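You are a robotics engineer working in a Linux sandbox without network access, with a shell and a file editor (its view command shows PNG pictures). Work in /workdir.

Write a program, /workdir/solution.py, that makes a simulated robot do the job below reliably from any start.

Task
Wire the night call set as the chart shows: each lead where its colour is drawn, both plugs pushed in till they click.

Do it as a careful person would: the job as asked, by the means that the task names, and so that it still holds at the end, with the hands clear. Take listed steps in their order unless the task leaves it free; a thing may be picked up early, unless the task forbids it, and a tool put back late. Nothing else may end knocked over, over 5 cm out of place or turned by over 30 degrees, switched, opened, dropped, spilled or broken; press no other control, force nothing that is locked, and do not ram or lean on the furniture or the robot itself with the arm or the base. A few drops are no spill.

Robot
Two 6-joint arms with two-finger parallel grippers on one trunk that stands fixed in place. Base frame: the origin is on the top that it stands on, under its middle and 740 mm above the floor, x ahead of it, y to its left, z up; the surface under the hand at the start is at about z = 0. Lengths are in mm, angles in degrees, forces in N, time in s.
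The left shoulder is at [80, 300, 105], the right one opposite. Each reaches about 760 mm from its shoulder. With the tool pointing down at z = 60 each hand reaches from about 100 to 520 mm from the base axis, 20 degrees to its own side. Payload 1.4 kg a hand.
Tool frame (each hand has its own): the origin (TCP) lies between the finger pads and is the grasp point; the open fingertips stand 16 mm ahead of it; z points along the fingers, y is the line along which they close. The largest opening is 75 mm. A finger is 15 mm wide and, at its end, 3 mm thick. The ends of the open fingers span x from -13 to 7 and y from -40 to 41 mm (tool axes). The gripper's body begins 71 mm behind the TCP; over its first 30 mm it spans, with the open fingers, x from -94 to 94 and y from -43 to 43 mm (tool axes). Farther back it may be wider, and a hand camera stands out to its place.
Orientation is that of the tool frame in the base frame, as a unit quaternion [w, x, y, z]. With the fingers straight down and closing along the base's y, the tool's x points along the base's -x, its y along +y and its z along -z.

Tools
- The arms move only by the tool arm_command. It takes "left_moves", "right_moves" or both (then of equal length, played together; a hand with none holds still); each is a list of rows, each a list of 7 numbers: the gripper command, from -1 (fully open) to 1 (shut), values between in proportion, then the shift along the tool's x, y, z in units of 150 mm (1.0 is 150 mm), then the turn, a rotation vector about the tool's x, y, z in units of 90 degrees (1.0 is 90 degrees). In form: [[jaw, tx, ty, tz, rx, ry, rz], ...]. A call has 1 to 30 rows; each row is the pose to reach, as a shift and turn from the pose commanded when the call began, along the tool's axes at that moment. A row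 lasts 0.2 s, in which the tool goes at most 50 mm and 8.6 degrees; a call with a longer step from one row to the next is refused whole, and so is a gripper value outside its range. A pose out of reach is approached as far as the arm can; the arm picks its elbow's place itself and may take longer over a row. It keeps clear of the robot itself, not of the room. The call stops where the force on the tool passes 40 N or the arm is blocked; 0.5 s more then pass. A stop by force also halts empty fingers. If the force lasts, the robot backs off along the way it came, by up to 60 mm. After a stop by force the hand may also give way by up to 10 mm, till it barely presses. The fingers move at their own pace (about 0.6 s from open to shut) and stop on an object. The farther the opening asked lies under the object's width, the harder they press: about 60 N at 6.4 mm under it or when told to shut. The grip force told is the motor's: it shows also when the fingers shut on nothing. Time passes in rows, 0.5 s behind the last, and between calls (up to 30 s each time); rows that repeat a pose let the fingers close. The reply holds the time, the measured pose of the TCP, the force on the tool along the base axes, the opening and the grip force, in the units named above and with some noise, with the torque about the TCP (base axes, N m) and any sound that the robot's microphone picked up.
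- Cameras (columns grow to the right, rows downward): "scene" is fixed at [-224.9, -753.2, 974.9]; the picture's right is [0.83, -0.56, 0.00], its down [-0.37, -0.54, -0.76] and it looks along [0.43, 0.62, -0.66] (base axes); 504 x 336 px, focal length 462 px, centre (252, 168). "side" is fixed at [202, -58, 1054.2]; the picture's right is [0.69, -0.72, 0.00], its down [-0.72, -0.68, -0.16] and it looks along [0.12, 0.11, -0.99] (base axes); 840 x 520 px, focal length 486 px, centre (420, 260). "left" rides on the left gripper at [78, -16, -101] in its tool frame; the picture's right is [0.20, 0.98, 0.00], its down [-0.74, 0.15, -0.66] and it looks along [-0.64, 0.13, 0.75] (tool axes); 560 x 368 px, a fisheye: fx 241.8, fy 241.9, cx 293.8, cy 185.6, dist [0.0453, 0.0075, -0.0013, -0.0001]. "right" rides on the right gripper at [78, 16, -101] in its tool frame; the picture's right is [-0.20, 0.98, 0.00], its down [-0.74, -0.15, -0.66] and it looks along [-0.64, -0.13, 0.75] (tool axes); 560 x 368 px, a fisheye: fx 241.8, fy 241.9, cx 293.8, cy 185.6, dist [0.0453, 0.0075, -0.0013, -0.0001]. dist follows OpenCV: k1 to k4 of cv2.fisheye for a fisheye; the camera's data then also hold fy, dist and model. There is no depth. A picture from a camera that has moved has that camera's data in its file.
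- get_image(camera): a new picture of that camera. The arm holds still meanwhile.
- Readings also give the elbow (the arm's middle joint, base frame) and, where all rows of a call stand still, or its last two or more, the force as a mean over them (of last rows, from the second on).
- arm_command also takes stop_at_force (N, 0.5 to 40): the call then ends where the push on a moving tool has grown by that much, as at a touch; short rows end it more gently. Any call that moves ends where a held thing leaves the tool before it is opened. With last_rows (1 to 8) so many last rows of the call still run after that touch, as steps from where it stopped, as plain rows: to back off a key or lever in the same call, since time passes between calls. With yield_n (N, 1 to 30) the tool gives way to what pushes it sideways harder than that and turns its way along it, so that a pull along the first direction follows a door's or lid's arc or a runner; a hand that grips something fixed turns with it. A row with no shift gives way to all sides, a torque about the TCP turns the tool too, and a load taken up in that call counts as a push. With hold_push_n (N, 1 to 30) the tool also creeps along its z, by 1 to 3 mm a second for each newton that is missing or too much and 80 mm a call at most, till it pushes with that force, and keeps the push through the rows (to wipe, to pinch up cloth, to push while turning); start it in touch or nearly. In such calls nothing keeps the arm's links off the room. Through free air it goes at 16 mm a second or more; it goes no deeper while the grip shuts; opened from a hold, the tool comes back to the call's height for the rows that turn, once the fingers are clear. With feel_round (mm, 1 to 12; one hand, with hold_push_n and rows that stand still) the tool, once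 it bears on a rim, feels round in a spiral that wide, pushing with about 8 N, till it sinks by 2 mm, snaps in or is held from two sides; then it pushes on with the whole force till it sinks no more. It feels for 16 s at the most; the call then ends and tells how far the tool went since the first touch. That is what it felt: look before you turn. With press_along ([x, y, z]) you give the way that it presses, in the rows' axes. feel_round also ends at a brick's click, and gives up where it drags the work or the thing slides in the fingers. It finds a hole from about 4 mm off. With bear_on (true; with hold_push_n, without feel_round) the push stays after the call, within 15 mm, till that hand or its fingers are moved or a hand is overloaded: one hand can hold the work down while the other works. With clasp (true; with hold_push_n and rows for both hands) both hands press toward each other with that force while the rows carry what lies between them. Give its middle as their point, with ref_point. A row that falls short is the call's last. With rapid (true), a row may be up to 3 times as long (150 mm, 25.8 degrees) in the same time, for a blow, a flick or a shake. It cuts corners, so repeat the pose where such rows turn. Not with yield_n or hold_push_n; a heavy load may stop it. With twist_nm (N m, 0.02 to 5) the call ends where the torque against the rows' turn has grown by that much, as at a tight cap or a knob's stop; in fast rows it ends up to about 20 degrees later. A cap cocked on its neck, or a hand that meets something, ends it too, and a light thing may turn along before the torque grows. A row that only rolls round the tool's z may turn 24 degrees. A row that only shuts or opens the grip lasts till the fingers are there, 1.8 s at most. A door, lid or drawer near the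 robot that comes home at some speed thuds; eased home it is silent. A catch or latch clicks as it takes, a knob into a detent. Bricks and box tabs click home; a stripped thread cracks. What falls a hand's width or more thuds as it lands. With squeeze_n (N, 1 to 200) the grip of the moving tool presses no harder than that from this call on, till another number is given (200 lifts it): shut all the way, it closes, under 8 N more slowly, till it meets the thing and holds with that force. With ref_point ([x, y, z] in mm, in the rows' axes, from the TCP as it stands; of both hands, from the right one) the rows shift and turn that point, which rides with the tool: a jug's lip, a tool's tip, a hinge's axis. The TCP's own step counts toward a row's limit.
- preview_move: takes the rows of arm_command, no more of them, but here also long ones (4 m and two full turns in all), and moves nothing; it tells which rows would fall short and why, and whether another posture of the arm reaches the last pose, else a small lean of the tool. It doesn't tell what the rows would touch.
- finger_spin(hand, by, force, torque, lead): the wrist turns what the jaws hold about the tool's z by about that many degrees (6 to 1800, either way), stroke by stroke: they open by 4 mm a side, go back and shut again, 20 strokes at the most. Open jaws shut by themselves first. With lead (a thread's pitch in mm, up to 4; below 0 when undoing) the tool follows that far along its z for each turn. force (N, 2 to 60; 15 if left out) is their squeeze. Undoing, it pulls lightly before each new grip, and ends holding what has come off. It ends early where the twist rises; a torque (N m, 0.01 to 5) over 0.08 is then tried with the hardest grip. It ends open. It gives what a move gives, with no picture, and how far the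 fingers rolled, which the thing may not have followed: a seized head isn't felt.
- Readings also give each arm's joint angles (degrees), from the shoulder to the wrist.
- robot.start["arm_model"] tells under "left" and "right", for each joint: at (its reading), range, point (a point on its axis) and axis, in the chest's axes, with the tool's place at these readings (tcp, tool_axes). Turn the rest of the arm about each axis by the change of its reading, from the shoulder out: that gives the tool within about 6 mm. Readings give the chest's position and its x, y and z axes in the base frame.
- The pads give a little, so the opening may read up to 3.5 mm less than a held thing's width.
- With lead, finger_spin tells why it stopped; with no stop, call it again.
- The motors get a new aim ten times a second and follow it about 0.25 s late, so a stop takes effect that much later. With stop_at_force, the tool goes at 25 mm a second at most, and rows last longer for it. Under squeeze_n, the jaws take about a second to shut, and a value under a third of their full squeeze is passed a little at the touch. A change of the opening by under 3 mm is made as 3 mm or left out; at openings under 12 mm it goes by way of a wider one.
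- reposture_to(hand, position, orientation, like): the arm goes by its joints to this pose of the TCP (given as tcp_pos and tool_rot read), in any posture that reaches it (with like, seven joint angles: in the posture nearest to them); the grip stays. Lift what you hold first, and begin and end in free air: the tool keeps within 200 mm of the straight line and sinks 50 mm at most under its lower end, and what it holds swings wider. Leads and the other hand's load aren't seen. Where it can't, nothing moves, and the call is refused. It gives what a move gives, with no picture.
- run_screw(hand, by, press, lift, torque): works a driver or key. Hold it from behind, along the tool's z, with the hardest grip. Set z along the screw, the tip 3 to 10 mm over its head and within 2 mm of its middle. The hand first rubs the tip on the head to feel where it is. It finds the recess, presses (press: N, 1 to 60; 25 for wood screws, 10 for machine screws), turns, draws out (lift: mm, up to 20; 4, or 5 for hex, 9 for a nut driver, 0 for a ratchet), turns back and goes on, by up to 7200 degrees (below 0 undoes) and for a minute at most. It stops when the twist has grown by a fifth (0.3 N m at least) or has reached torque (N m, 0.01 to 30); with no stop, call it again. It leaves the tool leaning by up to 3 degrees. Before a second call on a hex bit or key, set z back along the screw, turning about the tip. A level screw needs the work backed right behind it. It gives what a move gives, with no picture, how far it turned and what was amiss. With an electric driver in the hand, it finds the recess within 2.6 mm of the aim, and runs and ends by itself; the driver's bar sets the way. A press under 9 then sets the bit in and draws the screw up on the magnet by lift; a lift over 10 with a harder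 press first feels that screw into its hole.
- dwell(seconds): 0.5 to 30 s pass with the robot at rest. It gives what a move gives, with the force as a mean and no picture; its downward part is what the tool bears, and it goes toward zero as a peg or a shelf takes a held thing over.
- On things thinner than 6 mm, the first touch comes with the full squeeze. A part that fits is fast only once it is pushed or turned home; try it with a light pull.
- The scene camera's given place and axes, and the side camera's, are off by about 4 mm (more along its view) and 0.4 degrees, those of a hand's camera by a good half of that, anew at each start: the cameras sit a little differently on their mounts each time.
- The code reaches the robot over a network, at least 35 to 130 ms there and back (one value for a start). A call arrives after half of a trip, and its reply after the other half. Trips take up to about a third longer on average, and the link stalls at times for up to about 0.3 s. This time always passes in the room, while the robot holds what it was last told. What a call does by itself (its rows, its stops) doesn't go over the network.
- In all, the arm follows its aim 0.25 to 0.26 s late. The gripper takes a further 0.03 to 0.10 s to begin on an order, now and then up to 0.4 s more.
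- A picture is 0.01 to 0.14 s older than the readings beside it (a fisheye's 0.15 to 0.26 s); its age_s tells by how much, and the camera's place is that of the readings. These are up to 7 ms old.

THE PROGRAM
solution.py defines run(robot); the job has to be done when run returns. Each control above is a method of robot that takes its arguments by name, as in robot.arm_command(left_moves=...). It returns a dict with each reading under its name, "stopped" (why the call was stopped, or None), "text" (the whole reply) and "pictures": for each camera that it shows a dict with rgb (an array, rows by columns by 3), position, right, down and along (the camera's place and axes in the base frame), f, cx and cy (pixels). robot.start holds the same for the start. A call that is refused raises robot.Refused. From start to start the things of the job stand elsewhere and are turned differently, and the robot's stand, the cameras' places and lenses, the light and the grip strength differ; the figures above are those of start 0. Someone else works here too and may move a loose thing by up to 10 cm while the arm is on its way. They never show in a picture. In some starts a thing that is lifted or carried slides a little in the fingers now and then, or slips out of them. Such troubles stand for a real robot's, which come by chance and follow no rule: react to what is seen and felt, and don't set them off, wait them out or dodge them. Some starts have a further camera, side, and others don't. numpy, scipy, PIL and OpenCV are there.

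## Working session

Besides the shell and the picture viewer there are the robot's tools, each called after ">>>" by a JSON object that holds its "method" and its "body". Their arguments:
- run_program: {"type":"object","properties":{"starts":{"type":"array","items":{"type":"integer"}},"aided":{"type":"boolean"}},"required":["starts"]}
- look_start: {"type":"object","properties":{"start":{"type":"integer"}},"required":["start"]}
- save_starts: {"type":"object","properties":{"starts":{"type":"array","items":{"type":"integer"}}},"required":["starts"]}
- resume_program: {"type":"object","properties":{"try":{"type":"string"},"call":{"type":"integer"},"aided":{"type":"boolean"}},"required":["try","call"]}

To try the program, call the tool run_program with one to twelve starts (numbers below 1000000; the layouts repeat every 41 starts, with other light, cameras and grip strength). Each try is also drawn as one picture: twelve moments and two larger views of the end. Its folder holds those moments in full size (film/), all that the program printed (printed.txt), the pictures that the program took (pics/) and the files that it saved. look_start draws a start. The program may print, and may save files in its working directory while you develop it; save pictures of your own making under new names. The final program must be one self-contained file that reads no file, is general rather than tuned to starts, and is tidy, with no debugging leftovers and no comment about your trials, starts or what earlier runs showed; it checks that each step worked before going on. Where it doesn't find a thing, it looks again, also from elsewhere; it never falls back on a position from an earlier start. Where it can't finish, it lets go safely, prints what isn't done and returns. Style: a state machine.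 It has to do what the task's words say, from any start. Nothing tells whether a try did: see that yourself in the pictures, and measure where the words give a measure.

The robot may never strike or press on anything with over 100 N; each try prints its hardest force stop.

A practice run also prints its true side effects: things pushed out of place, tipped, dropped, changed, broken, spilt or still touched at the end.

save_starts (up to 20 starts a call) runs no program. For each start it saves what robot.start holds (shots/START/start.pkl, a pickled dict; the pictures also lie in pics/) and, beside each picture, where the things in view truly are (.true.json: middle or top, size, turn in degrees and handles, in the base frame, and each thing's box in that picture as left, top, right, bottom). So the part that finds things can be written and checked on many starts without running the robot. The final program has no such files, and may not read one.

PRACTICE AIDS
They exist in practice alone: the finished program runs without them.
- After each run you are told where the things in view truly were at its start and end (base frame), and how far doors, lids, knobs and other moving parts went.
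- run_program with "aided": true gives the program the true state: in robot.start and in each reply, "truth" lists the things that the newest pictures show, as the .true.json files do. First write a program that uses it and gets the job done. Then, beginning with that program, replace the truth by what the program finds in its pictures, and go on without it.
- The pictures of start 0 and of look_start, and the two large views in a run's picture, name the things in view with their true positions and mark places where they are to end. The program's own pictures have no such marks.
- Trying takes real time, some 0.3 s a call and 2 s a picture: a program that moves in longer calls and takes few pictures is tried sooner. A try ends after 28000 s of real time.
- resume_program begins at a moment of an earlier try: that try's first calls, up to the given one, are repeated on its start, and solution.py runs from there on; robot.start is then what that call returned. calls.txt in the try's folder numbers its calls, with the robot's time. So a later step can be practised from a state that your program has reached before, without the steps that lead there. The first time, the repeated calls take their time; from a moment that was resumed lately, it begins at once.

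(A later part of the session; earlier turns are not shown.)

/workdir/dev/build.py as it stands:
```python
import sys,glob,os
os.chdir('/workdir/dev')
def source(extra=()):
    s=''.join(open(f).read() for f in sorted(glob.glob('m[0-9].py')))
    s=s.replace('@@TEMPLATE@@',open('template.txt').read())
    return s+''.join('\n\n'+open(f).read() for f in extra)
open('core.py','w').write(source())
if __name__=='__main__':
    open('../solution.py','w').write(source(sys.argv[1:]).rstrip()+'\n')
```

```bash
cd /workdir/dev; cat m6.py
```

```text
# ---------------------------------------------------------------------------------------------------- the job

class Job:
    """The state machine.  Each state is a method that does one step, checks it and returns the next state."""
    # The cameras' x and z, the hands' tilt, and the cameras' ys (of the left one; the right one's are opposite).
    LOOKOUTS = [(-235, 255, 7, (480, 290, 95)), (-268, 235, -8, (290, 95)), (-160, 220, 4, (540, 360, 40))]
    CHART_LOOKOUTS = [("left", -150, 40, 280), ("right", -150, -40, 280), ("left", -90, 60, 260), ("right", -90, -60, 300)]
    PECKS = [(0, 0), (0, 0), (0, 2), (0, -2), (2, 0), (-2, 0)]
    MOST_ROUNDS, MOST_TROUBLES = 70, 25

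    def __init__(self, robot):
        self.rig = Rig(robot)
        self.wiring, self.filled, self.unlocated = None, set(), set(HANDS)
        self.scene, self.plugs = Scene(), []
        self.failed, self.laid = {colour: [] for colour in KINDS}, {colour: [] for colour in KINDS}
        self.errand = self.held = self.lead = self.empty_sag = None
        self.pecks = self.presses = self.troubles = self.rounds = 0

    def run(self, state=None):
        state = state or self.begin
        while state:
            try:
                state = state()
            except (Trouble, ValueError, IndexError, cv2.error) as trouble:
                print("trouble in %s: %s" % (state.__name__, trouble))
                self.troubles += 1
                state = self.recover if self.troubles < self.MOST_TROUBLES + 5 else self.finish

    # ------------------------------------------------------------ helpers

    def missing(self, colour):
        """How many plugs of a colour aren't in yet."""
        return 2 - sum(self.wiring[socket] == colour for socket in self.filled)

    def lookout(self, hand, x, y, z, tilt):
        """The pose that has the hand's camera at a point, tilted as little more than asked as the wrist allows."""
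        for tilt in range(tilt, tilt + 40, 2):
            tool = hand_pose([0, 0, 0], 0, tilt)
            tool = shifted(tool, [x, y, z] - (tool @ self.rig.calibration.mount(hand))[:3, 3])
            if self.rig.reach(hand, tool, 5) is not None:
                return tool
        raise Trouble("a lookout is out of reach")

    def parked(self, hand):
        x, z, tilt, _ = self.LOOKOUTS[0]
        return self.lookout(hand, x, self.rig.shoulder(hand)[1] + (130 if hand == "left" else -130), z, tilt)

    def way_to(self, hand, goal, height=95):
        """Up, across and down to a goal."""
        first, last = raised(self.rig.tool(hand), height), raised(goal, height)
        halfway = hand_pose((first[:3, 3] + last[:3, 3]) / 2, (bearing(first) + bearing(last)) / 2, TILT)
        return [first] + [halfway] * int(abs(bearing(first) - bearing(last)) > 100) + [last, goal]

    def go_alone(self, hand, goal):
        """Bring one hand to a goal while the other makes room."""
        other = HANDS[hand == "left"]
        self.rig.move({hand: self.way_to(hand, goal), other: [self.parked(other)]}, rest=1)

    def look_over(self, x, z, tilt, ys):
        """What the hands' cameras show of the table from a row of places.  The hands go side by side, well apart."""
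        rig, tabletops = self.rig, []
        middle = (rig.shoulder("left")[1] + rig.shoulder("right")[1]) / 2
        stops = [(max(left, middle + 40), min(-right, middle - 40)) for left, right in zip(ys, ys[::-1])]
        for stop in stops if rig.tool("left")[1, 3] + rig.tool("right")[1, 3] > 0 else stops[::-1]:
            rig.move({hand: self.way_to(hand, self.lookout(hand, x, y, z, tilt)) for hand, y in zip(HANDS, stop)}, rest=1)
            for hand in HANDS:
                view = rig.look(hand, search=hand in self.unlocated)
                self.unlocated -= {hand} if view.marks else set()
                tabletops += [] if hand in self.unlocated else [Tabletop(view)]
        return tabletops

    def tip_in_hand(self):
        return apply(self.held, [self.errand.kind.tip, 0, 0])

    def tip(self, tool):
        """Where the held plug's tip is from its socket's mouth."""
        return apply(tool, self.tip_in_hand()) - [0, SOCKET_Y[self.errand.socket], SOCKET_Z]

    def facing(self, depth, turn=(0, 0, 0)):
        errand = self.errand
        return plug_facing(errand.socket, errand.kind, errand.roll, [depth, *self.PECKS[self.pecks]], turn) @ inverse(self.held)

    def beside_socket(self, depth):
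        """The hand's pose that has the held plug before the plain front of the unit."""
        y = SOCKET_Y[self.errand.socket]
        neighbour = SOCKET_Y[np.abs(SOCKET_Y - y).argsort()[1]]
        return shifted(self.facing(depth), [0, 14 * np.sign(neighbour - y), 0])

    def pushing(self, depth, force, turn=(0, 0, 0)):
        """The aim that pushes the plug along its socket with a force."""
        return self.rig.pushing(self.errand.hand, self.facing(depth, turn), self.tip_in_hand(), force) + self.lead

    def lean(self, depth, force, turn=(0, 0, 0), rows=2):
        """Push, and tell how deep the plug is then and by what turn it is askew."""
        rig, hand = self.rig, self.errand.hand
        rig.send({hand: np.linspace(rig.aim[hand], self.pushing(depth, force, turn), rows + 1)[1:]})
        tool = rig.bent_tool(hand, self.tip_in_hand(), force)
        return self.tip(tool)[0], np.degrees(np.cross([1, 0, 0], (tool @ self.held)[:3, 0]))

    def rock(self, depth, force, turn, angle):
        """Push while the plug's rear end goes round in a small circle, which frees the joints of their friction."""
        circle = np.linspace(0, 2 * np.pi, 7)
        rocks = angle * np.c_[1.5 * np.sin(circle), np.cos(circle), np.sin(circle)]
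        self.rig.send({self.errand.hand: [self.pushing(depth, force, np.add(turn, rock)) for rock in rocks]})

    def shut(self):
        rig, hand = self.rig, self.errand.hand
        self.empty_sag, self.pecks, self.presses = rig.sag[hand], 0, 0
        rig.set_jaw(hand, 0)
        self.check_hold()

    def check_hold(self):
        """What is held has to show its width, less what it sinks into the pads."""
        opening = self.rig.opening(self.errand.hand)
        if abs(opening - (2 * self.errand.radius - 1.5)) > (2 if self.errand.behind else 1.5):
            self.held = None
            raise Trouble("the fingers are shut on %.1f mm" % opening)

    # ------------------------------------------------------------ finding things

    def begin(self):
        rig = self.rig
        for hand in HANDS:
            rig.calibration.locate(View(rig.robot.start["pictures"][hand], hand, rig.angles[hand], rig.opening(hand)), True)
        for hand in HANDS:
            rig.rest_aim(hand)
        return self.survey

    def survey(self):
        """Look over the table and the sockets, from further places while plugs are missing."""
        self.rig.jaw = {hand: 20.0 if self.wiring else 75.0 for hand in HANDS}
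        self.errand, self.scene, seen = None, Scene(), []
        for lookout in self.LOOKOUTS:
            for tabletop in self.look_over(*lookout):
                self.scene.add(tabletop)
                seen = distinct(seen + tabletop.plugs(filter(self.missing, KINDS)))
            self.filled = {socket for socket in self.filled if self.scene.in_socket(socket, self.wiring[socket]) is not False}
            self.plugs = [plug for colour in KINDS for plug in [plug for plug in seen if plug.colour == colour][:self.missing(colour)]]
            unseen = len(SOCKET_Y) - len(self.filled) - sum(plug.fit > 0.75 for plug in self.plugs)
            if len(self.scene.tabletops) >= 8 and not unseen:
                break
        if not self.scene.tabletops:
            raise Trouble("the set isn't seen")
        for plug in self.plugs:
            plug.course = Course(self.scene, plug)
        return self.choose if self.wiring else self.read_chart

    def read_chart(self):
        for hand, x, y, z in self.CHART_LOOKOUTS:
            self.go_alone(hand, self.lookout(hand, x, y, z, 72))
            self.wiring = wiring_on_chart(self.rig.look(hand, learn=False))
            if self.wiring:
                return self.choose
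        raise Trouble("the chart can't be read")

    def choose(self):
        self.rounds += 1
        if len(self.filled) == len(SOCKET_Y) or self.rounds > self.MOST_ROUNDS or self.troubles >= self.MOST_TROUBLES:
            return self.finish
        self.errand = Planner(self).reseating()
        if self.errand:
            return self.regrip
        self.errand = Planner(self).choose()
        if self.errand is None:
            raise Trouble("no plug can be reached")
        return self.approach

    # ------------------------------------------------------------ taking a plug

    def approach(self):
        """Hover over the place to grip, and look at it closely."""
        rig, errand, hand, plug = self.rig, self.errand, self.errand.hand, self.errand.plug
        planned, expected = errand.frame(), errand.in_the_way()
        rig.jaw[hand] = 0.0
        self.go_alone(hand, errand.tool(60))
        tabletop = Tabletop(rig.look(hand))
        self.scene.add(tabletop)
        seen = tabletop.fit_plug(plug.colour, plug.position, plug.yaw) or min(
            tabletop.plugs([plug.colour], plug.position, 45), key=lambda other: distance_of(other.frame, plug.frame), default=None)
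        if seen:
            self.plugs[self.plugs.index(plug)] = errand.plug = seen
        errand.plug.course = Course(self.scene, errand.plug)
        if not (errand.behind in errand.plug.course.shown if errand.behind else seen or tabletop.covers(plug)):
            raise Trouble("the %s lead isn't where it was" % plug.colour)
        moved = to_twist(inverse(planned) @ errand.frame())
        if (np.linalg.norm(moved[:3]) > 15 or abs(moved[5]) > 25 or errand.in_the_way() > expected + 15
                or not Planner(self).can_grip(hand, errand.tool(0), 3)):
            self.failed[plug.colour].append(planned[:3, 3])
            return self.choose
        return self.reach_down

    def reach_down(self):
        """Come down with shut fingers, so that no cord gets between them, and open them low."""
        rig, errand, hand = self.rig, self.errand, self.errand.hand
        rig.move({hand: [errand.tool(50), errand.tool(2 * errand.kind.radius + 5)]}, pace=20)
        rig.set_jaw(hand, errand.opening)
        rig.move({hand: [errand.tool(-2 if errand.behind else 0)]}, pace=6, learn=False)
        view = rig.look(hand)
        miss = apply(view.tool(), CORNER) - apply(errand.tool(0), CORNER)
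        if miss[2] > (4 if view.marks else 9) or np.linalg.norm(miss[:2]) > 8:
            raise Trouble("the fingers are held off the %s lead" % errand.plug.colour)
        return self.grip

    def grip(self):
        rig, errand, hand = self.rig, self.errand, self.errand.hand
        self.shut()
        held = inverse(rig.look(hand).tool()) @ errand.frame()
        along, across = unit(held[:3, 0] * [1, 0, 1]), np.array([0, np.sign(held[1, 1]), 0])
        self.held = pose(np.stack([along, across, np.cross(along, across)], axis=1), held[:3, 3] * [1, 0, 1])
        errand.origin = errand.plug.frame @ plug_pose([0, 0, 0], errand.skew)
        return self.lift

    def lift(self):
        """Peel the lead off the table along its cord, so that it sweeps nothing along; a free one till it hangs."""
        rig, errand, hand = self.rig, self.errand, self.errand.hand
        tool, other = raised(rig.tool(hand), 50), Planner(self).mate(errand.plug).course
        points = [tool[:3, 3], above(errand.frame(40), CARRY_HEIGHT)]
        if errand.other_spot is not None:
            near, far = errand.frame(100), other.frame(100)
            points += [above(near, 220), above((near + far) / 2, 300), above(other.frame(20), 400), above(other.frame(-25), FLIGHT_HEIGHT)]
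        rig.haul(hand, [tool] + rig.through_air(hand, points, bearing(tool)))
        self.check_hold()
        if errand.other_spot is not None:
            return self.set_down
        return self.lay_down if errand.socket is None else self.carry

    def set_down(self):
        """Carry the hanging lead over all the others, and let its lower plug tip over backward onto its spot."""
        rig, errand, hand, spot = self.rig, self.errand, self.errand.hand, self.errand.other_spot
        goal = [0, SOCKET_Y[errand.socket], 0] if errand.spot is None else errand.spot[:3, 3]
        hover, height = Planner(self).hover(hand, spot, errand.turned), HANGING_HEIGHT - errand.behind
        beside = apply(inverse(spot), goal)[1]
        rig.glide(hand, rig.through_air(hand, [rig.tool(hand)[:3, 3], above(hover, FLIGHT_HEIGHT, 25)], yaw_of(spot)))
        self.check_hold()
        points = [rig.tool(hand)[:3, 3], above(hover, height, 25), above((hover + spot) / 2, 0.82 * height, -20),
                  above(spot, 0.64 * height, -85, 0.25 * beside), above(spot, 0.43 * height, -105, 0.65 * beside)]
        rig.glide(hand, rig.through_air(hand, points, yaw_of(spot)), pace=30)
        errand.other_spot = None
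        return self.lay_down if errand.socket is None else self.carry

    def regrip(self):
        """Take hold of a plug that sticks in its socket."""
        rig, errand, hand = self.rig, self.errand, self.errand.hand
        goal = errand.frame() @ inverse(usual_hold(errand.kind))
        rig.jaw[hand] = errand.opening
        self.go_alone(hand, lifted_off(goal))
        rig.look(hand)
        rig.move({hand: [goal]}, pace=6, learn=False)
        self.shut()
        self.held, self.lead = usual_hold(errand.kind), rig.aim[hand] - rig.angles[hand] - rig.sag[hand]
        return self.withdraw

    def lay_down(self):
        """Put the plug on its spot.  One that hangs by its cord is trailed into line on the way."""
        rig, errand, hand = self.rig, self.errand, self.errand.hand
        self.laid[errand.plug.colour].append(errand.spot[:3, 3])
        spot, errand.spot, ahead = errand.spot, errand.origin, 0.7 * errand.behind
        goal, points = errand.laying(spot, 2), [rig.tool(hand)[:3, 3], above(spot, 100, ahead - errand.behind - 45)]
        rig.haul(hand, rig.through_air(hand, points, bearing(goal)) + [shifted(goal, ahead * spot[:3, 0] + [0, 0, 15]), shifted(goal, [0, 0, 10])])
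        rig.move({hand: [goal]}, pace=4, learn=False)
        return self.release

    def release(self):
        rig, hand = self.rig, self.errand.hand
        rig.set_jaw(hand, self.errand.opening)
        if self.empty_sag is not None:
            rig.sag[hand] = self.empty_sag
        self.held = self.empty_sag = None
        rig.move({hand: [lifted_off(rig.tool(hand))]}, pace=15, learn=False)
        return self.survey

    # ------------------------------------------------------------ plugging it in

    def carry(self):
        """Bring the plug over its socket."""
        rig, hand = self.rig, self.errand.hand
        goal = raised(self.beside_socket(-22), 100)
        way = rig.through_air(hand, [rig.tool(hand)[:3, 3], raised(goal, CARRY_HEIGHT)[:3, 3]], bearing(goal))
        rig.haul(hand, way[:-1] + [raised(goal, CARRY_HEIGHT), goal])
        self.check_hold()
        rig.look(hand)
        return self.inspect

    def inspect(self):
        """Find how the plug sits in the fingers now: a light touch on the unit tells how far forward, a picture the rest."""
        rig, errand, hand = self.rig, self.errand, self.errand.hand
        rig.move({hand: [self.beside_socket(-14)]}, pace=18, learn=False)
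        rig.send({hand: np.linspace(rig.aim[hand], rig.pushing(hand, self.beside_socket(3), self.tip_in_hand(), 4), 7)[1:]}, rest=1)
        self.check_hold()
        view = rig.look(hand, learn=False)
        for _ in range(2):
            self.held = self.held @ plug_pose([-self.tip(view.tool())[0], 0, 0], 0)
            held = fit_held(view, errand.plug.colour, self.held, self.scene.wood(hand))
            self.held = self.held if held is None else held
        away = shifted(rig.tool(hand), [-11, 0, 0])
        errand.roll = Planner(self).roll_at(hand, errand.socket, self.held)
        shift = to_twist(inverse(usual_hold(errand.kind)) @ self.held)
        if errand.roll is None or abs(shift[0]) > 9 or abs(shift[4]) > 18:
            raise Trouble("the plug sits askew in the fingers")
        rig.move({hand: [away, self.facing(-13)]}, pace=9, learn=False)
        return self.align

    def align(self):
        """Bring the pin in line with the socket, just short of it."""
        rig, hand, trim = self.rig, self.errand.hand, np.zeros(6)
        for attempt in range(5):
            goal = self.facing(-5)
            rig.settle(hand, self.facing(-13), goal, trim)
            miss = np.linalg.norm((self.tip(rig.look(hand).tool()) - self.tip(goal))[1:])
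            if miss < 0.8 + 0.15 * attempt:
                break
            trim = np.clip(trim + 0.8 * (rig.angles_at(hand, goal) - rig.angles[hand]), -2.5, 2.5)
        self.check_hold()
        if miss > 3:
            raise Trouble("the plug can't be brought in line")
        self.lead = rig.aim[hand] - rig.angles[hand] - rig.sag[hand]
        return self.enter

    def enter(self):
        """Push lightly; a pin that stays on the socket's rim is tried again a little beside."""
        rig, entered = self.rig, max(3.2, self.errand.kind.pin / 4)
        rig.clicked = False
        self.lean(-1, 1, rows=3)
        self.lean(0, 7, rows=5)
        depth, _ = self.lean(5, 10)
        if depth < entered and not rig.clicked:
            self.rock(5, 10, (0, 0, 0), 1.5)
            depth, _ = self.lean(5, 11)
        if depth > entered or rig.clicked:
            return self.press
        self.lean(-8, 0, rows=3)
        if self.pecks + 1 == len(self.PECKS):
            raise Trouble("the plug doesn't find its socket")
        self.pecks += 1
        return self.inspect

    def press(self):
        """Push straight, and harder whenever the plug stands still, till it clicks."""
        rig, hand, pin = self.rig, self.errand.hand, self.errand.kind.pin
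        force, strongest, turn, stalls = 10, min(rig.strongest(hand, self.tip_in_hand()), 28), np.zeros(3), 0
        depth, gain = self.tip(rig.bent_tool(hand, self.tip_in_hand(), force))[0], pin - 12
        try:
            while not rig.clicked and stalls < 4:
                goal = min(depth + 5, pin + 1)
                if gain < 3:
                    stalls += force >= strongest
                    force = min(force + 3, strongest * (1 + 0.03 * stalls))
                    if force > 15:
                        self.rock(goal, force - 1, turn, 1.5 + 0.4 * stalls)
                if not rig.clicked:
                    reached, askew = self.lean(goal, force, turn)
                    depth, gain, turn = reached, reached - depth, np.clip(turn - 0.6 * askew, -3, 3)
            self.lean(min(depth, pin) if not rig.clicked else pin, 0, rows=3)
        except Trouble:
            self.check_hold()
        if not rig.clicked:
            return self.withdraw
        self.filled.add(self.errand.socket)
        return self.release

    def withdraw(self):
        """Draw out a plug that hasn't been heard to click.  One that is all the way in and holds fast is home."""
        rig, hand = self.rig, self.errand.hand
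        depth = self.tip(rig.look(hand, learn=False).tool())[0]
        for force in range(-3, -20, -3):
            before = np.inf
            while -6 < depth < before - 2:
                before, (depth, _) = depth, self.lean(depth - 5, force)
        self.lean(depth if depth > 0 else -12, 0, rows=3)
        self.presses += 1
        if depth > self.errand.kind.pin - 2:
            self.filled.add(self.errand.socket)
            return self.release
        if depth > -3 or self.presses > 1 + (self.errand.origin is None):
            raise Trouble("the plug doesn't click")
        return self.inspect

    # ------------------------------------------------------------ when something went wrong, and the end

    def recover(self):
        """Lay down what the hand still holds, near its socket or else where it came from; then let go and look anew."""
        rig, errand = self.rig, self.errand
        if errand is None:
            return self.survey if self.troubles < self.MOST_TROUBLES else self.finish
        self.failed[errand.plug.colour].append(errand.frame()[:3, 3])
        errand.setbacks += 1
        tool = rig.tool(errand.hand)
        if self.held is None or errand.setbacks > 3 or apply(tool, self.tip_in_hand())[0] > 3 and tool[2, 3] < 65:
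            return self.release
        if errand.other_spot is not None:
            errand.spot = errand.origin
        elif errand.spot is None:
            Planner(self).lay_handy(errand, errand.socket)
        if errand.spot is None or errand.setbacks == 3:
            errand.spot = plug_pose([min(tool[0, 3], -90), tool[1, 3], 0], bearing(tool) + 180 * errand.turned)
        rig.move({errand.hand: [shifted(tool, [-12, 0, 0])]}, pace=10, learn=False)
        return self.lay_down

    def finish(self):
        """Leave the hands open and clear, and tell what isn't done."""
        for hand in HANDS:
            try:
                self.rig.set_jaw(hand, 40.0)
                self.rig.move({hand: self.way_to(hand, self.parked(hand))}, learn=False)
            except Trouble as trouble:
                print("the %s hand isn't parked: %s" % (hand, trouble))
        undone = [colour for colour in KINDS if self.missing(colour)]
        print("Not wired: " + ", ".join(undone) if undone else "All five leads are wired as the chart shows.")


def run(robot):
    Job(robot).run()
```

```bash
cd /workdir/dev; cat m0.py m1.py | cut -c1-220; cat m4.py
```

```text
"""Wire the night call set: five leads, ten plugs, as the chart shows."""
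import base64
import copy
import functools
import itertools
import re
import zlib

import cv2
import numpy as np
from scipy.optimize import least_squares
from scipy.spatial.transform import Rotation

# Lengths are in mm, angles in degrees.  Poses are 4 x 4 matrices.  Unless a name says otherwise they are given in
# the set's frame: its origin is on the table under the middle of the row of sockets, x points into the sockets,
# y along the row to the left and z up.

HANDS = ("left", "right")
SOCKET_Y = np.array([315, 210, 118.5, 74.5, 30.5, -13.5, -105, -189, -231, -315])
SOCKET_Z = 42.2

# What is printed on the fronts of the units (names, labels and socket rings): 1 mm a cell, ink from 0 to 7.
PRINT_SHAPE = (49, 721)
PRINT_CORNER = (360, 79.3)
PRINT = """
@@TEMPLATE@@
"""


class Trouble(Exception):
    """A step didn't go as it should."""


# ---------------------------------------------------------------------------------------------------- geometry

def pose(rotation, position):
    result = np.eye(4)
    result[:3, :3], result[:3, 3] = rotation, position
    return result


def inverse(frame):
    return pose(frame[:3, :3].T, -frame[:3, :3].T @ frame[:3, 3])


def apply(frame, points):
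    return np.asarray(points, float) @ frame[:3, :3].T + frame[:3, 3]


def from_twist(twist):
    """The pose that is a shift (first three numbers) and a turn (last three)."""
    return pose(cv2.Rodrigues(np.radians(np.asarray(twist[3:6], float)))[0], twist[:3])


def to_twist(frame):
    return np.r_[frame[:3, 3], Rotation.from_matrix(frame[:3, :3]).as_rotvec(degrees=True)]


def nearest_rotation(matrix):
    u, _, v = np.linalg.svd(matrix)
    return u @ v


def shifted(frame, shift):
    return pose(frame[:3, :3], frame[:3, 3] + shift)


def between(first, last, share):
    turn = to_twist(inverse(first) @ last)[3:]
    return shifted(first @ from_twist(np.r_[0, 0, 0, turn * share]), (last - first)[:3, 3] * share)


def distance_of(first, last):
    return np.linalg.norm((last - first)[:3, 3])


def unit(vector):
    return vector / np.linalg.norm(vector, axis=-1, keepdims=True)


def grid(xs, ys, zs):
    return np.stack(np.meshgrid(xs, ys, zs, indexing="ij"), axis=-1).reshape(-1, 3).astype(float)


def heading(yaw):
    return np.stack([np.cos(np.radians(yaw)), np.sin(np.radians(yaw)), 0.0 * yaw], axis=-1)


def wrapped(angle):
    return (angle + 180) % 360 - 180


def hand_pose(position, yaw, tilt):
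    """Fingers down, leaning forward by tilt, with the hand's camera looking along yaw."""
    turn = Rotation.from_euler("ZY", [yaw, -tilt], degrees=True).as_matrix()
    return pose(turn @ np.diag([-1.0, 1.0, -1.0]), position)


# ---------------------------------------------------------------------------------------------------- the arms

class Chain:
    """The kinematics of one arm in the base frame, by the angles that its six motors read."""
    JOINTS = [0, 1, 3, 4, 5, 6]

    def __init__(self, start, hand):
        model = start["arm_model"][hand]
        chest = pose(np.array(start["chest axes"]).T, start["chest position"])
        self.home = np.array(model["at"])[self.JOINTS]
        self.limits = np.array(model["range"])[self.JOINTS]
        self.points = apply(chest, np.array(model["point"])[self.JOINTS])
        self.axes = unit(np.array(model["axis"])[self.JOINTS] @ chest[:3, :3].T)
        self.tool = chest @ pose(nearest_rotation(np.array(model["tool_axes"]).T), model["tcp"])

    def forward(self, angles):
        """The tool's pose, and the joints' axes and a point on each."""
        frame, axes, points = np.eye(4), np.empty((6, 3)), np.empty((6, 3))
        for i, turn in enumerate(np.radians(angles - self.home)):
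            axes[i], points[i] = frame[:3, :3] @ self.axes[i], apply(frame, self.points[i])
            rotation = cv2.Rodrigues(self.axes[i] * turn)[0]
            frame = frame @ pose(rotation, self.points[i] - rotation @ self.points[i])
        return frame @ self.tool, axes, points

    def tool_at(self, angles):
        return self.forward(angles)[0]

    def jacobian(self, angles, point=(0, 0, 0)):
        """How a point of the tool shifts and the tool turns for each degree of each joint."""
        frame, axes, points = self.forward(angles)
        return np.vstack([np.radians(np.cross(axes, apply(frame, point) - points)).T, axes.T])

    def solve(self, goal, seed):
        """The angles that give the pose, or None."""
        angles = np.array(seed, float)
        for _ in range(25):
            frame, axes, points = self.forward(angles)
            miss = np.r_[goal[:3, 3] - frame[:3, 3], np.degrees(cv2.Rodrigues(goal[:3, :3] @ frame[:3, :3].T)[0][:, 0])]
            if np.abs(miss).max() < 0.01:
                return angles
            jacobian = np.vstack([np.radians(np.cross(axes, frame[:3, 3] - points)).T, axes.T])
            step = np.linalg.solve(jacobian.T @ jacobian + 1e-4 * np.eye(6), jacobian.T @ miss)
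            angles += step * min(1.0, 25 / np.abs(step).max())
        return None

    def margin(self, angles):
        """How far the nearest joint is from its limit."""
        return min((angles - self.limits[:, 0]).min(), (self.limits[:, 1] - angles).min())


# ---------------------------------------------------------------------------------------------------- moving

CAMERA_REAR = (96, 0, -101)
TILT = 34


class Rig:
    """Moves the arms in the set's frame and takes their pictures.

    The joints are soft and stick: a joint that turns trails its aim by its friction, around a sag that depends on
    the posture and is learnt from the readings.  A push bends each joint by its torque, and the links by a little
    more that the motors don't read.  All this is added to the aim.
    """
    FRICTION = np.array([0.3, 0.6, 0.75, 0.5, 0.45, 0.35])
    STIFFNESS = np.array([80.0, 80, 80, 10, 10, 10])
    FLEX = np.array([0.0018, 0.0018, 0.0018, 0, 0, 0])

    def __init__(self, robot):
        self.robot, self.reading = robot, robot.start
        self.chains = {hand: Chain(robot.start, hand) for hand in HANDS}
        self.calibration = Calibration(robot.start, self.chains)
        self.angles = {hand: self.chains[hand].home.copy() for hand in HANDS}
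        self.aim = {hand: self.chains[hand].home.copy() for hand in HANDS}
        self.sag = {hand: np.zeros(6) for hand in HANDS}
        self.jaw = {hand: 75.0 for hand in HANDS}
        self.clicked = False

    def take(self, reading):
        self.reading = reading
        self.clicked |= any(line.startswith("heard") and ("snap" in line or "click" in line)
                            for line in reading["text"].splitlines())
        for hand, chain in self.chains.items():
            w, x, y, z = reading[hand + "_tool_rot"]
            tool = pose(Rotation.from_quat([x, y, z, w]).as_matrix(), reading[hand + "_tcp_pos"])
            joints = np.array(reading[hand + "_joint angles"])[Chain.JOINTS]
            solved = chain.solve(tool, joints)
            self.angles[hand] = joints if solved is None else solved

    def tool(self, hand):
        return self.calibration.tool(hand, self.angles[hand])

    def shoulder(self, hand):
        return apply(inverse(self.calibration.set_pose()), self.chains[hand].points[0])

    def opening(self, hand):
        return self.reading[hand + "_grip_width"]

    def reach(self, hand, goal, spare=5):
        """The readings at a pose, or None if a joint would come within spare degrees of its limit or the camera meet the robot."""
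        chain = self.chains[hand]
        in_base = self.calibration.set_pose() @ goal
        rear = apply(in_base, CAMERA_REAR)
        ahead, beside, _ = rear - chain.points[0]
        if rear[2] < 150 and (np.hypot(ahead / 80, beside / 145) < 1 or ahead < -25 or np.hypot(*rear[:2]) < 75):
            return None
        swing = np.degrees(np.arctan2(*(in_base[:2, 3] - chain.points[0, :2])[::-1]))
        roll = np.clip(wrapped(yaw_of(in_base) + 180 - swing), -110, 110)
        seed = np.array([swing * chain.axes[0, 2], 15, 110, 35, 90, roll * chain.axes[5, 2]])
        angles = self.calibration.angles_for(hand, goal, seed)
        return angles if angles is not None and chain.margin(angles) > spare else None

    def aloft(self, hand, point, yaw):
        """A pose at a point in the air, or as near as the arm gets.  With height the hand turns from yaw into the arm's line."""
        outward = (point - self.shoulder(hand)) * [1, 1, 0]
        radius = np.linalg.norm(outward)
        line = np.degrees(np.arctan2(outward[1], outward[0]))
        yaw = np.interp(point[2], [60, 240], [np.clip(yaw, line - 95, line + 95), line])
        for distance in np.arange(max(radius, 220), 200, -20):
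            for tilt in range(TILT, 110, 4):
                tool = hand_pose(point + outward * (distance / radius - 1), yaw, tilt)
                if self.reach(hand, tool, 12) is not None:
                    return tool
        raise Trouble("the way is out of reach")

    def through_air(self, hand, points, yaw):
        """Poses along straight lines from the first point through the others."""
        return [self.aloft(hand, point, yaw) for first, last in zip(points, points[1:])
                for point in np.linspace(first, last, 2 + int(np.linalg.norm(last - first) / 125))[1:]]

    def rest_aim(self, hand):
        """Make the arm's aim the pose that it reads, so that it presses on nothing and its aim is known."""
        self.aim[hand] = self.angles[hand]
        try:
            self.take(self.robot.reposture_to(hand=hand, position=self.reading[hand + "_tcp_pos"],
                                              orientation=self.reading[hand + "_tool_rot"],
                                              like=self.reading[hand + "_joint angles"]))
        except self.robot.Refused:
            pass

    def rows(self, hand, aims):
        """Rows through the aims, with more of them where a step would be too long."""
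        chain, kept, previous = self.chains[hand], [], self.aim[hand]
        for aim in aims:
            aim = np.clip(aim, chain.limits[:, 0] + 1.5, chain.limits[:, 1] - 1.5)
            step = to_twist(inverse(chain.tool_at(previous)) @ chain.tool_at(aim))
            count = int(max(np.linalg.norm(step[:3]) / 46, np.linalg.norm(step[3:]) / 7.8)) + 1
            kept += list(np.linspace(previous, aim, count + 1)[1:])
            previous = aim
        return kept

    def send(self, aims, rest=0):
        """Play the joint aims (a list for each hand), with rest rows at the end."""
        aims = {hand: self.rows(hand, path) for hand, path in aims.items()}
        count = max(len(path) for path in aims.values()) + rest
        for first in range(0, count, 30):
            moves, last = {}, {}
            for hand, path in aims.items():
                part = (path + [path[-1]] * count)[first:min(first + 30, count)]
                origin = inverse(self.chains[hand].tool_at(self.aim[hand]))
                steps = [to_twist(origin @ self.chains[hand].tool_at(angles)) / [150, 150, 150, 90, 90, 90] for angles in part]
                moves[hand + "_moves"] = [[1 - 2 * self.jaw[hand] / 75, *map(float, step)] for step in steps]
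                last[hand] = part[-1]
            try:
                self.take(self.robot.arm_command(**moves))
            except self.robot.Refused as refusal:
                raise Trouble(refusal)
            short = re.search(r"out of reach[^(\n]*\b%d\b.*" % len(part), self.reading["text"])
            stop = self.reading["stopped"] or short and short.group()
            if stop:
                for hand in aims:
                    self.rest_aim(hand)
                raise Trouble(stop)
            self.aim.update(last)

    def plan(self, hand, goals, pace):
        """The readings along straight lines through the goals, at about pace mm a row."""
        angles, here, path = self.angles[hand], self.tool(hand), []
        for goal in goals:
            rows = int(max(distance_of(here, goal) / pace, np.linalg.norm(to_twist(inverse(here) @ goal)[3:]) / 6.5)) + 1
            shares = np.arange(1, rows + 1) / rows
            for share in np.r_[shares[:-1], 1 - 0.3 / rows, 1] if goal is goals[-1] else shares:
                angles = self.calibration.angles_for(hand, between(here, goal, share), angles)
                if angles is None or self.chains[hand].margin(angles) < -8:
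                    raise Trouble("the way is out of reach")
                path.append(angles)
            here = goal
        return path

    def angles_at(self, hand, goal):
        return self.plan(hand, [goal], 1000)[-1]

    def aims_along(self, hand, path):
        """The aims that make the joints follow a path, and the way that each joint turns last."""
        way, previous, aims = np.zeros(6), self.angles[hand], []
        lead = np.clip(self.aim[hand] - self.angles[hand] - self.sag[hand], -self.FRICTION, self.FRICTION)
        for angles in path:
            turning = np.abs(angles - previous) > 0.1
            way = np.where(turning, np.sign(angles - previous), way)
            previous = np.where(turning, angles, previous)
            lead = np.where(turning, 0.8 * way * self.FRICTION, lead)
            aims.append(angles + self.sag[hand] + lead)
        return aims, way

    def move(self, goals, pace=45, rest=0, learn=True):
        """Move each hand along straight lines through its goals.  Only from a hand that touches nothing is the sag learnt."""
        plans = {hand: self.aims_along(hand, self.plan(hand, poses, pace)) for hand, poses in goals.items()}
        self.send({hand: aims for hand, (aims, _) in plans.items()}, rest)
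        for hand, (_, way) in plans.items():
            self.check_arrival(hand, goals[hand][-1])
            if learn:
                lead = self.aim[hand] - self.angles[hand] - self.sag[hand]
                friction = np.where(way != 0, 0.8 * way * self.FRICTION, np.clip(lead, -self.FRICTION, self.FRICTION))
                self.sag[hand] = np.clip(self.sag[hand] + 0.5 * np.clip(lead - friction, -0.6, 0.6), -2.5, 2.5)

    def check_arrival(self, hand, goal):
        if distance_of(self.tool(hand), goal) > 25 + goal[2, 3] / 25:
            self.rest_aim(hand)
            raise Trouble("the %s hand is held back" % hand)

    def haul(self, hand, goals, pace=30):
        """Move in short stretches, so that a cord that snags is noticed before it pulls hard."""
        for first, last in zip([self.tool(hand)] + goals, goals):
            for share in np.linspace(0, 1, 1 + int(np.ceil((distance_of(first, last) - 1) / 110)))[1:]:
                self.move({hand: [between(first, last, share)]}, pace, learn=60 < last[2, 3] < 150)

    def glide(self, hand, goals, pace=42):
        """Move so that a hanging lead doesn't begin to swing: each change of speed is spread over the six rows that a swing lasts."""
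        path = self.plan(hand, goals, pace)
        path = [self.angles[hand]] * 5 + path + path[-1:] * 4
        self.send({hand: self.aims_along(hand, [np.mean(path[row:row + 6], axis=0) for row in range(len(path) - 4)])[0]})
        self.check_arrival(hand, goals[-1])

    def settle(self, hand, start, goal, trim):
        """Go from start to the nearby goal so that every joint arrives from one side, which ends repeatably."""
        first, last = (self.angles_at(hand, place) + self.sag[hand] + trim for place in (start, goal))
        way = np.where(last - first < -0.15, -1, 1)
        lead = way * self.FRICTION
        self.send({hand: [first - lead, first - lead - 0.5 * way, first, first + lead]
                   + [first + (last - first) * share + lead for share in (0.4, 0.7, 0.9, 1)]})

    def torques(self, hand, angles, point, force):
        """The joints' torques while a point of the tool pushes along x."""
        levers = np.degrees(self.chains[hand].jacobian(angles + self.calibration.error(hand), point)[:3]) / 1000
        return levers.T @ self.calibration.set_pose()[:3, 0] * force

    def pushing(self, hand, goal, point, force):
        """The aim that keeps the tool at goal while a point of it pushes along x."""
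        angles = self.angles_at(hand, goal)
        return angles + self.sag[hand] + np.degrees(self.torques(hand, angles, point, force) * (1 / self.STIFFNESS + self.FLEX))

    def strongest(self, hand, point):
        """The push along x, by a point of the tool, at which a joint gives way nearly as far as the arm allows."""
        return 24 / np.abs(np.degrees(self.torques(hand, self.angles[hand], point, 1) / self.STIFFNESS)).max()

    def bent_tool(self, hand, point, force):
        """Where the tool is while a point of it pushes along x."""
        angles = self.angles[hand]
        return self.calibration.tool(hand, angles - np.degrees(self.torques(hand, angles, point, force) * self.FLEX))

    def set_jaw(self, hand, opening):
        """Open or shut the fingers.  A stop halts them, so they are then told once more."""
        self.jaw[hand] = opening
        try:
            self.send({hand: [self.aim[hand]]}, rest=1)
        except Trouble:
            self.send({hand: [self.aim[hand]]}, rest=1)

    def look(self, hand, search=False, learn=True):
        """A picture with its pose.  Without learn it leaves the calibration alone, as for an arm that is bent by a push."""
        picture = self.robot.get_image(camera=hand)["pictures"][hand]
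        angles = self.chains[hand].solve(camera_pose(picture) @ inverse(self.calibration.nominal[hand]), self.angles[hand])
        view = View(picture, hand, self.angles[hand] if angles is None else angles, self.opening(hand))
        (self.calibration if learn else copy.deepcopy(self.calibration)).locate(view, search)
        return view
```

```bash
cd /workdir/dev; python3 tl.py 026_start12; cat tl.py; cat dbg.py; ls /workdir; ls /workdir/tries 2>/dev/null | tail -30
```

```text
import sys
from off import *
def surveys(L):
    ns=sorted(L['snaps']); out={n:[] for n in ns}
    for v,m,r in views(L,['survey']):
        out[max(n for n in ns if n<m['n'])].append(v)
    return out
def mosaic(V, s=0.56, x0=20, x1=-380, y0=690, y1=-420, z=4):
    xs,ys=np.arange(x0,x1,-1/s),np.arange(y0,y1,-1/s)
    P=np.stack(np.broadcast_arrays(xs[:,None],ys[None],float(z)),-1); best=np.full(P.shape[:2],np.inf); im=np.zeros(P.shape,np.float32)
    for v in V:
        px=v.pixels(P); d=np.where(v.sample(v.free,px)>.9,np.linalg.norm(P-v.camera[:3,3],axis=-1),np.inf)
        g=170/np.median(v.rgb[v.free>0][:,0]); k=d<best; im[k]=v.sample(v.rgb,px)[k]*g; best=np.minimum(best,d)
    return np.ascontiguousarray(np.clip(im[...,::-1],0,255).astype(np.uint8))
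if __name__=='__main__':
    L=load(sys.argv[1]); S=surveys(L); sel=[int(a) for a in sys.argv[2:]]
    sheet([text(mosaic(V),'#%d'%n) for n,V in S.items() if V and (not sel or sel[0]<=n<=sel[1])],3)
import pickle, time, os, traceback
np.set_printoptions(precision=1, suppress=True, linewidth=220)
class Spy:
    def __init__(s, robot):
        s.robot, s.start, s.Refused, s.log = robot, robot.start, robot.Refused, [('start', {}, robot.start, {})]
        s.job = None; s.state = ''; s.first = 0
    def __getattr__(s, name):
        if name.startswith('__'): raise AttributeError(name)
        def call(**kw):
            r = getattr(s.robot, name)(**kw); s.log.append((name, kw, r, dict(state=s.state, n=s.first+len(s.log))))
            for l in r['text'].split('\n'):
                if l.startswith('stopped') or (l.startswith('heard') and l != 'heard: snap'): say('     !!', l)
            return r
        return call
_print, _out = print, []
def say(*a): _out.append(' '.join(map(str, a)))
def print(*a): say(*a); _print(*a)
def truth(r, colour):
    return [(t['centre'], t['yaw']+90, t['tilt']-90) for t in r.get('truth', []) if t['name'] == colour + ' plug']
def desc(e):
    at = lambda f: '' if f is None else '(%d,%d,%d)' % (*f[:2, 3], round(yaw_of(f)))
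    return '%s %s%s behind %d turned %d skew %d way %.0f -> %s other %s' % (e.hand, e.plug.colour, at(e.plug.frame), e.behind, e.turned, e.skew, e.in_the_way(), at(e.spot) or 'SOCKET %d' % e.socket, at(e.other_spot))
def snapshot(job):
    rig = {k: v for k, v in job.rig.__dict__.items() if k not in ('robot', 'chains', 'calibration', 'look')}
    cal = {k: v for k, v in job.rig.calibration.__dict__.items() if k in ('state', 'spread', 'last_angles')}
    return copy.deepcopy(dict(rig=rig, cal=cal, filled=job.filled, wiring=job.wiring, failed=job.failed, laid=job.laid))
def trace(job, spy):
    rig = job.rig; spy.snaps = {}
    def wrap(name):
        f = getattr(job, name)
        def g():
            spy.state = name; n = spy.first + len(spy.log) - 1; t = time.process_time()
            if name == 'survey': spy.snaps[n] = snapshot(job)
            try: return f()
            except (ValueError, IndexError, cv2.error): say(traceback.format_exc()); raise
            finally:
                t = time.process_time() - t; e = job.errand; txt = ''
                if name == 'survey': txt = ' '.join('%s(%d,%d,%d f%.2f)' % (p.colour[:3], *p.position[:2], p.yaw, p.fit) for p in job.plugs) + ' marks ' + str([t_.view.marks for t_ in job.scene.tabletops])
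                try:
                    if name == 'choose' and e and len(job.filled) < 10: txt = desc(e)
                    if name == 'approach': txt = '%s yaw %.1f fit %.2f way %.0f under %s' % (e.frame()[:2,3], yaw_of(e.frame()), e.plug.fit, e.in_the_way(), {c: (int(u.min()), int(u.max())) for c, u in e.plug.course.under.items() if len(u)})
                    if name in ('grip', 'inspect') and job.held is not None: txt = 'held %s w %.1f roll %s sag %s' % (to_twist(inverse(usual_hold(e.kind)) @ job.held), rig.opening(e.hand), e.roll, rig.sag[e.hand])
                    if name == 'read_chart': txt = str(job.wiring)
                except Exception as x: txt = 'TRACEFAIL ' + repr(x)
                say('#%d t%.0f cpu%.1f %s: %s' % (n, rig.reading['clock'], t, name, txt))
        g.__name__ = name
        setattr(job, name, g)
    for name, f in list(Job.__dict__.items()):
        if callable(f) and name in STATES: wrap(name)
    look0, lean0 = rig.look, job.lean
    def look(hand, **kw):
        v = look0(hand, **kw); e = job.errand
        spy.log[-1][3].update(hand=hand, camera=v.camera, mount=v.mount, opening=v.opening, angles=v.angles, marks=v.marks, held=job.held, colour=e and e.plug.colour, socket=e and e.socket, plug=e and e.frame(), set=rig.calibration.set_pose(), filled=set(job.filled))
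        if spy.state in ('inspect', 'align', 'enter', 'withdraw') and job.held is not None and e.socket is not None:
            mine = apply(rig.calibration.set_pose() @ v.tool() @ job.held, [(e.kind.pin - 9)/2, 0, 0])
            say('     look %s marks %d tip %s turn %s' % (spy.state, v.marks, job.tip(v.tool()), to_twist(v.tool() @ job.held)[3:]), [(np.array(t[0]) - mine, t[2]) for t in truth(spy.log[-1][2], e.plug.colour) if np.linalg.norm(np.array(t[0]) - mine) < 30])
        return v
    def lean(depth, force, *a, **kw):
        r = lean0(depth, force, *a, **kw)
        say('     lean %.1f %.0f -> %.1f askew %s e %.1f Fx %.0f %s' % (depth, force, r[0], r[1], np.abs(rig.aim[job.errand.hand]-rig.angles[job.errand.hand]).max(), rig.reading[job.errand.hand+'_ft_force'][0], 'CLICK' if rig.clicked else ''))
        return r
    rig.look, job.lean = look, lean
STATES = 'begin lift set_down reach_down read_chart survey choose approach grip inspect carry align enter press withdraw regrip release lay_down recover check finish give_up'.split()
def run(robot):
    spy = Spy(robot); snap = None
    if 'RESUME' in globals():
        L = pickle.load(open('/workdir/runs/%s/log.pkl' % RESUME[0], 'rb')); spy.start = L['log'][0][2]; snap = L['snaps'][RESUME[1]]; spy.first = RESUME[1]; spy.log = [L['log'][0]]
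    job = Job(spy); trace(job, spy); job.MOST_ROUNDS = globals().get('ROUNDS', 32)
    if snap:
        job.rig.__dict__.update(snap['rig']); job.rig.calibration.__dict__.update(snap['cal']); job.filled, job.wiring = snap['filled'], snap['wiring']
        job.unlocated, job.failed, job.laid = set(), snap.get('failed', job.failed), snap.get('laid', job.laid)
    try: job.run(job.survey if snap else None)
    except Exception: print(traceback.format_exc())
    finally:
        print('FILLED', sorted(job.filled), 'troubles', job.troubles, 'rounds', job.rounds)
        open('trace.txt', 'w').write('\n'.join(_out) + '\n')
        pickle.dump(dict(log=spy.log, snaps=spy.snaps), open('log.pkl', 'wb'))
dev
pics
runs
shots
solution.py
start0
```

View /tmp/a.png

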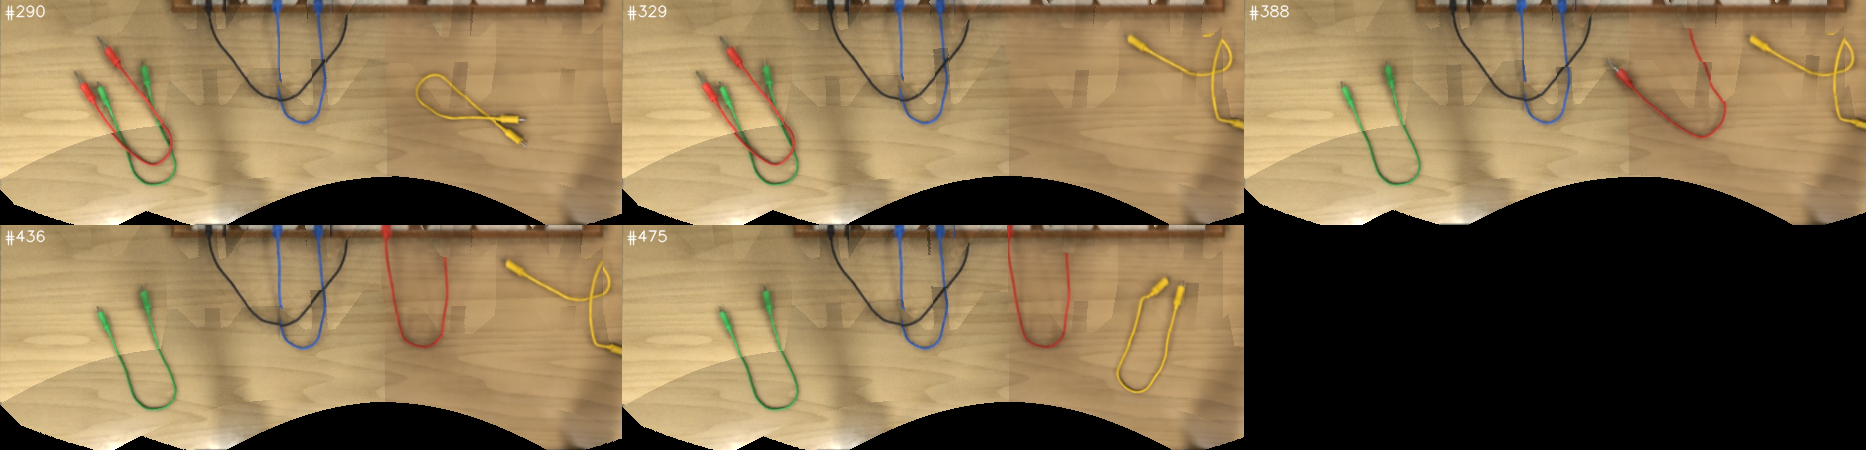

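```bash
cd /workdir/dev; mkdir -p old/v26; cp m*.py old/v26/; python3 build.py dbg.py; wc /workdir/solution.py; grep -c RESUME /workdir/solution.py; ls /workdir/runs | tail -50 | tr '\n' ' '; df -h /workdir | tail -1; free -m
```

```text
  1888  11571 104940 /workdir/solution.py
2
004_start0 005_start0 006_start0 007_start0 008_start0 009_start0 010_start0 011_start0 012_start0 013_start0 014_start1 014_start2 014_start3 015_start0 016_start1 017_start10 017_start16 017_start17 018_start16 018_start17 019_start0 020_start0 021_start13 021_start16 021_start17 021_start2 021_start5 021_start8 022_start0 022_start13 022_start16 023_start13 023_start16 023_start17 023_start2 023_start5 023_start8 024_start0 024_start1 024_start3 024_start4 024_start6 024_start8 025_start10 025_start11 025_start12 025_start14 025_start7 025_start9 026_start12 /dev/vda        252G   11G   71G  13% /
               total        used        free      shared  buff/cache   available
Mem:            3984         355        3444          13         430        3629
Swap:              0           0           0
```

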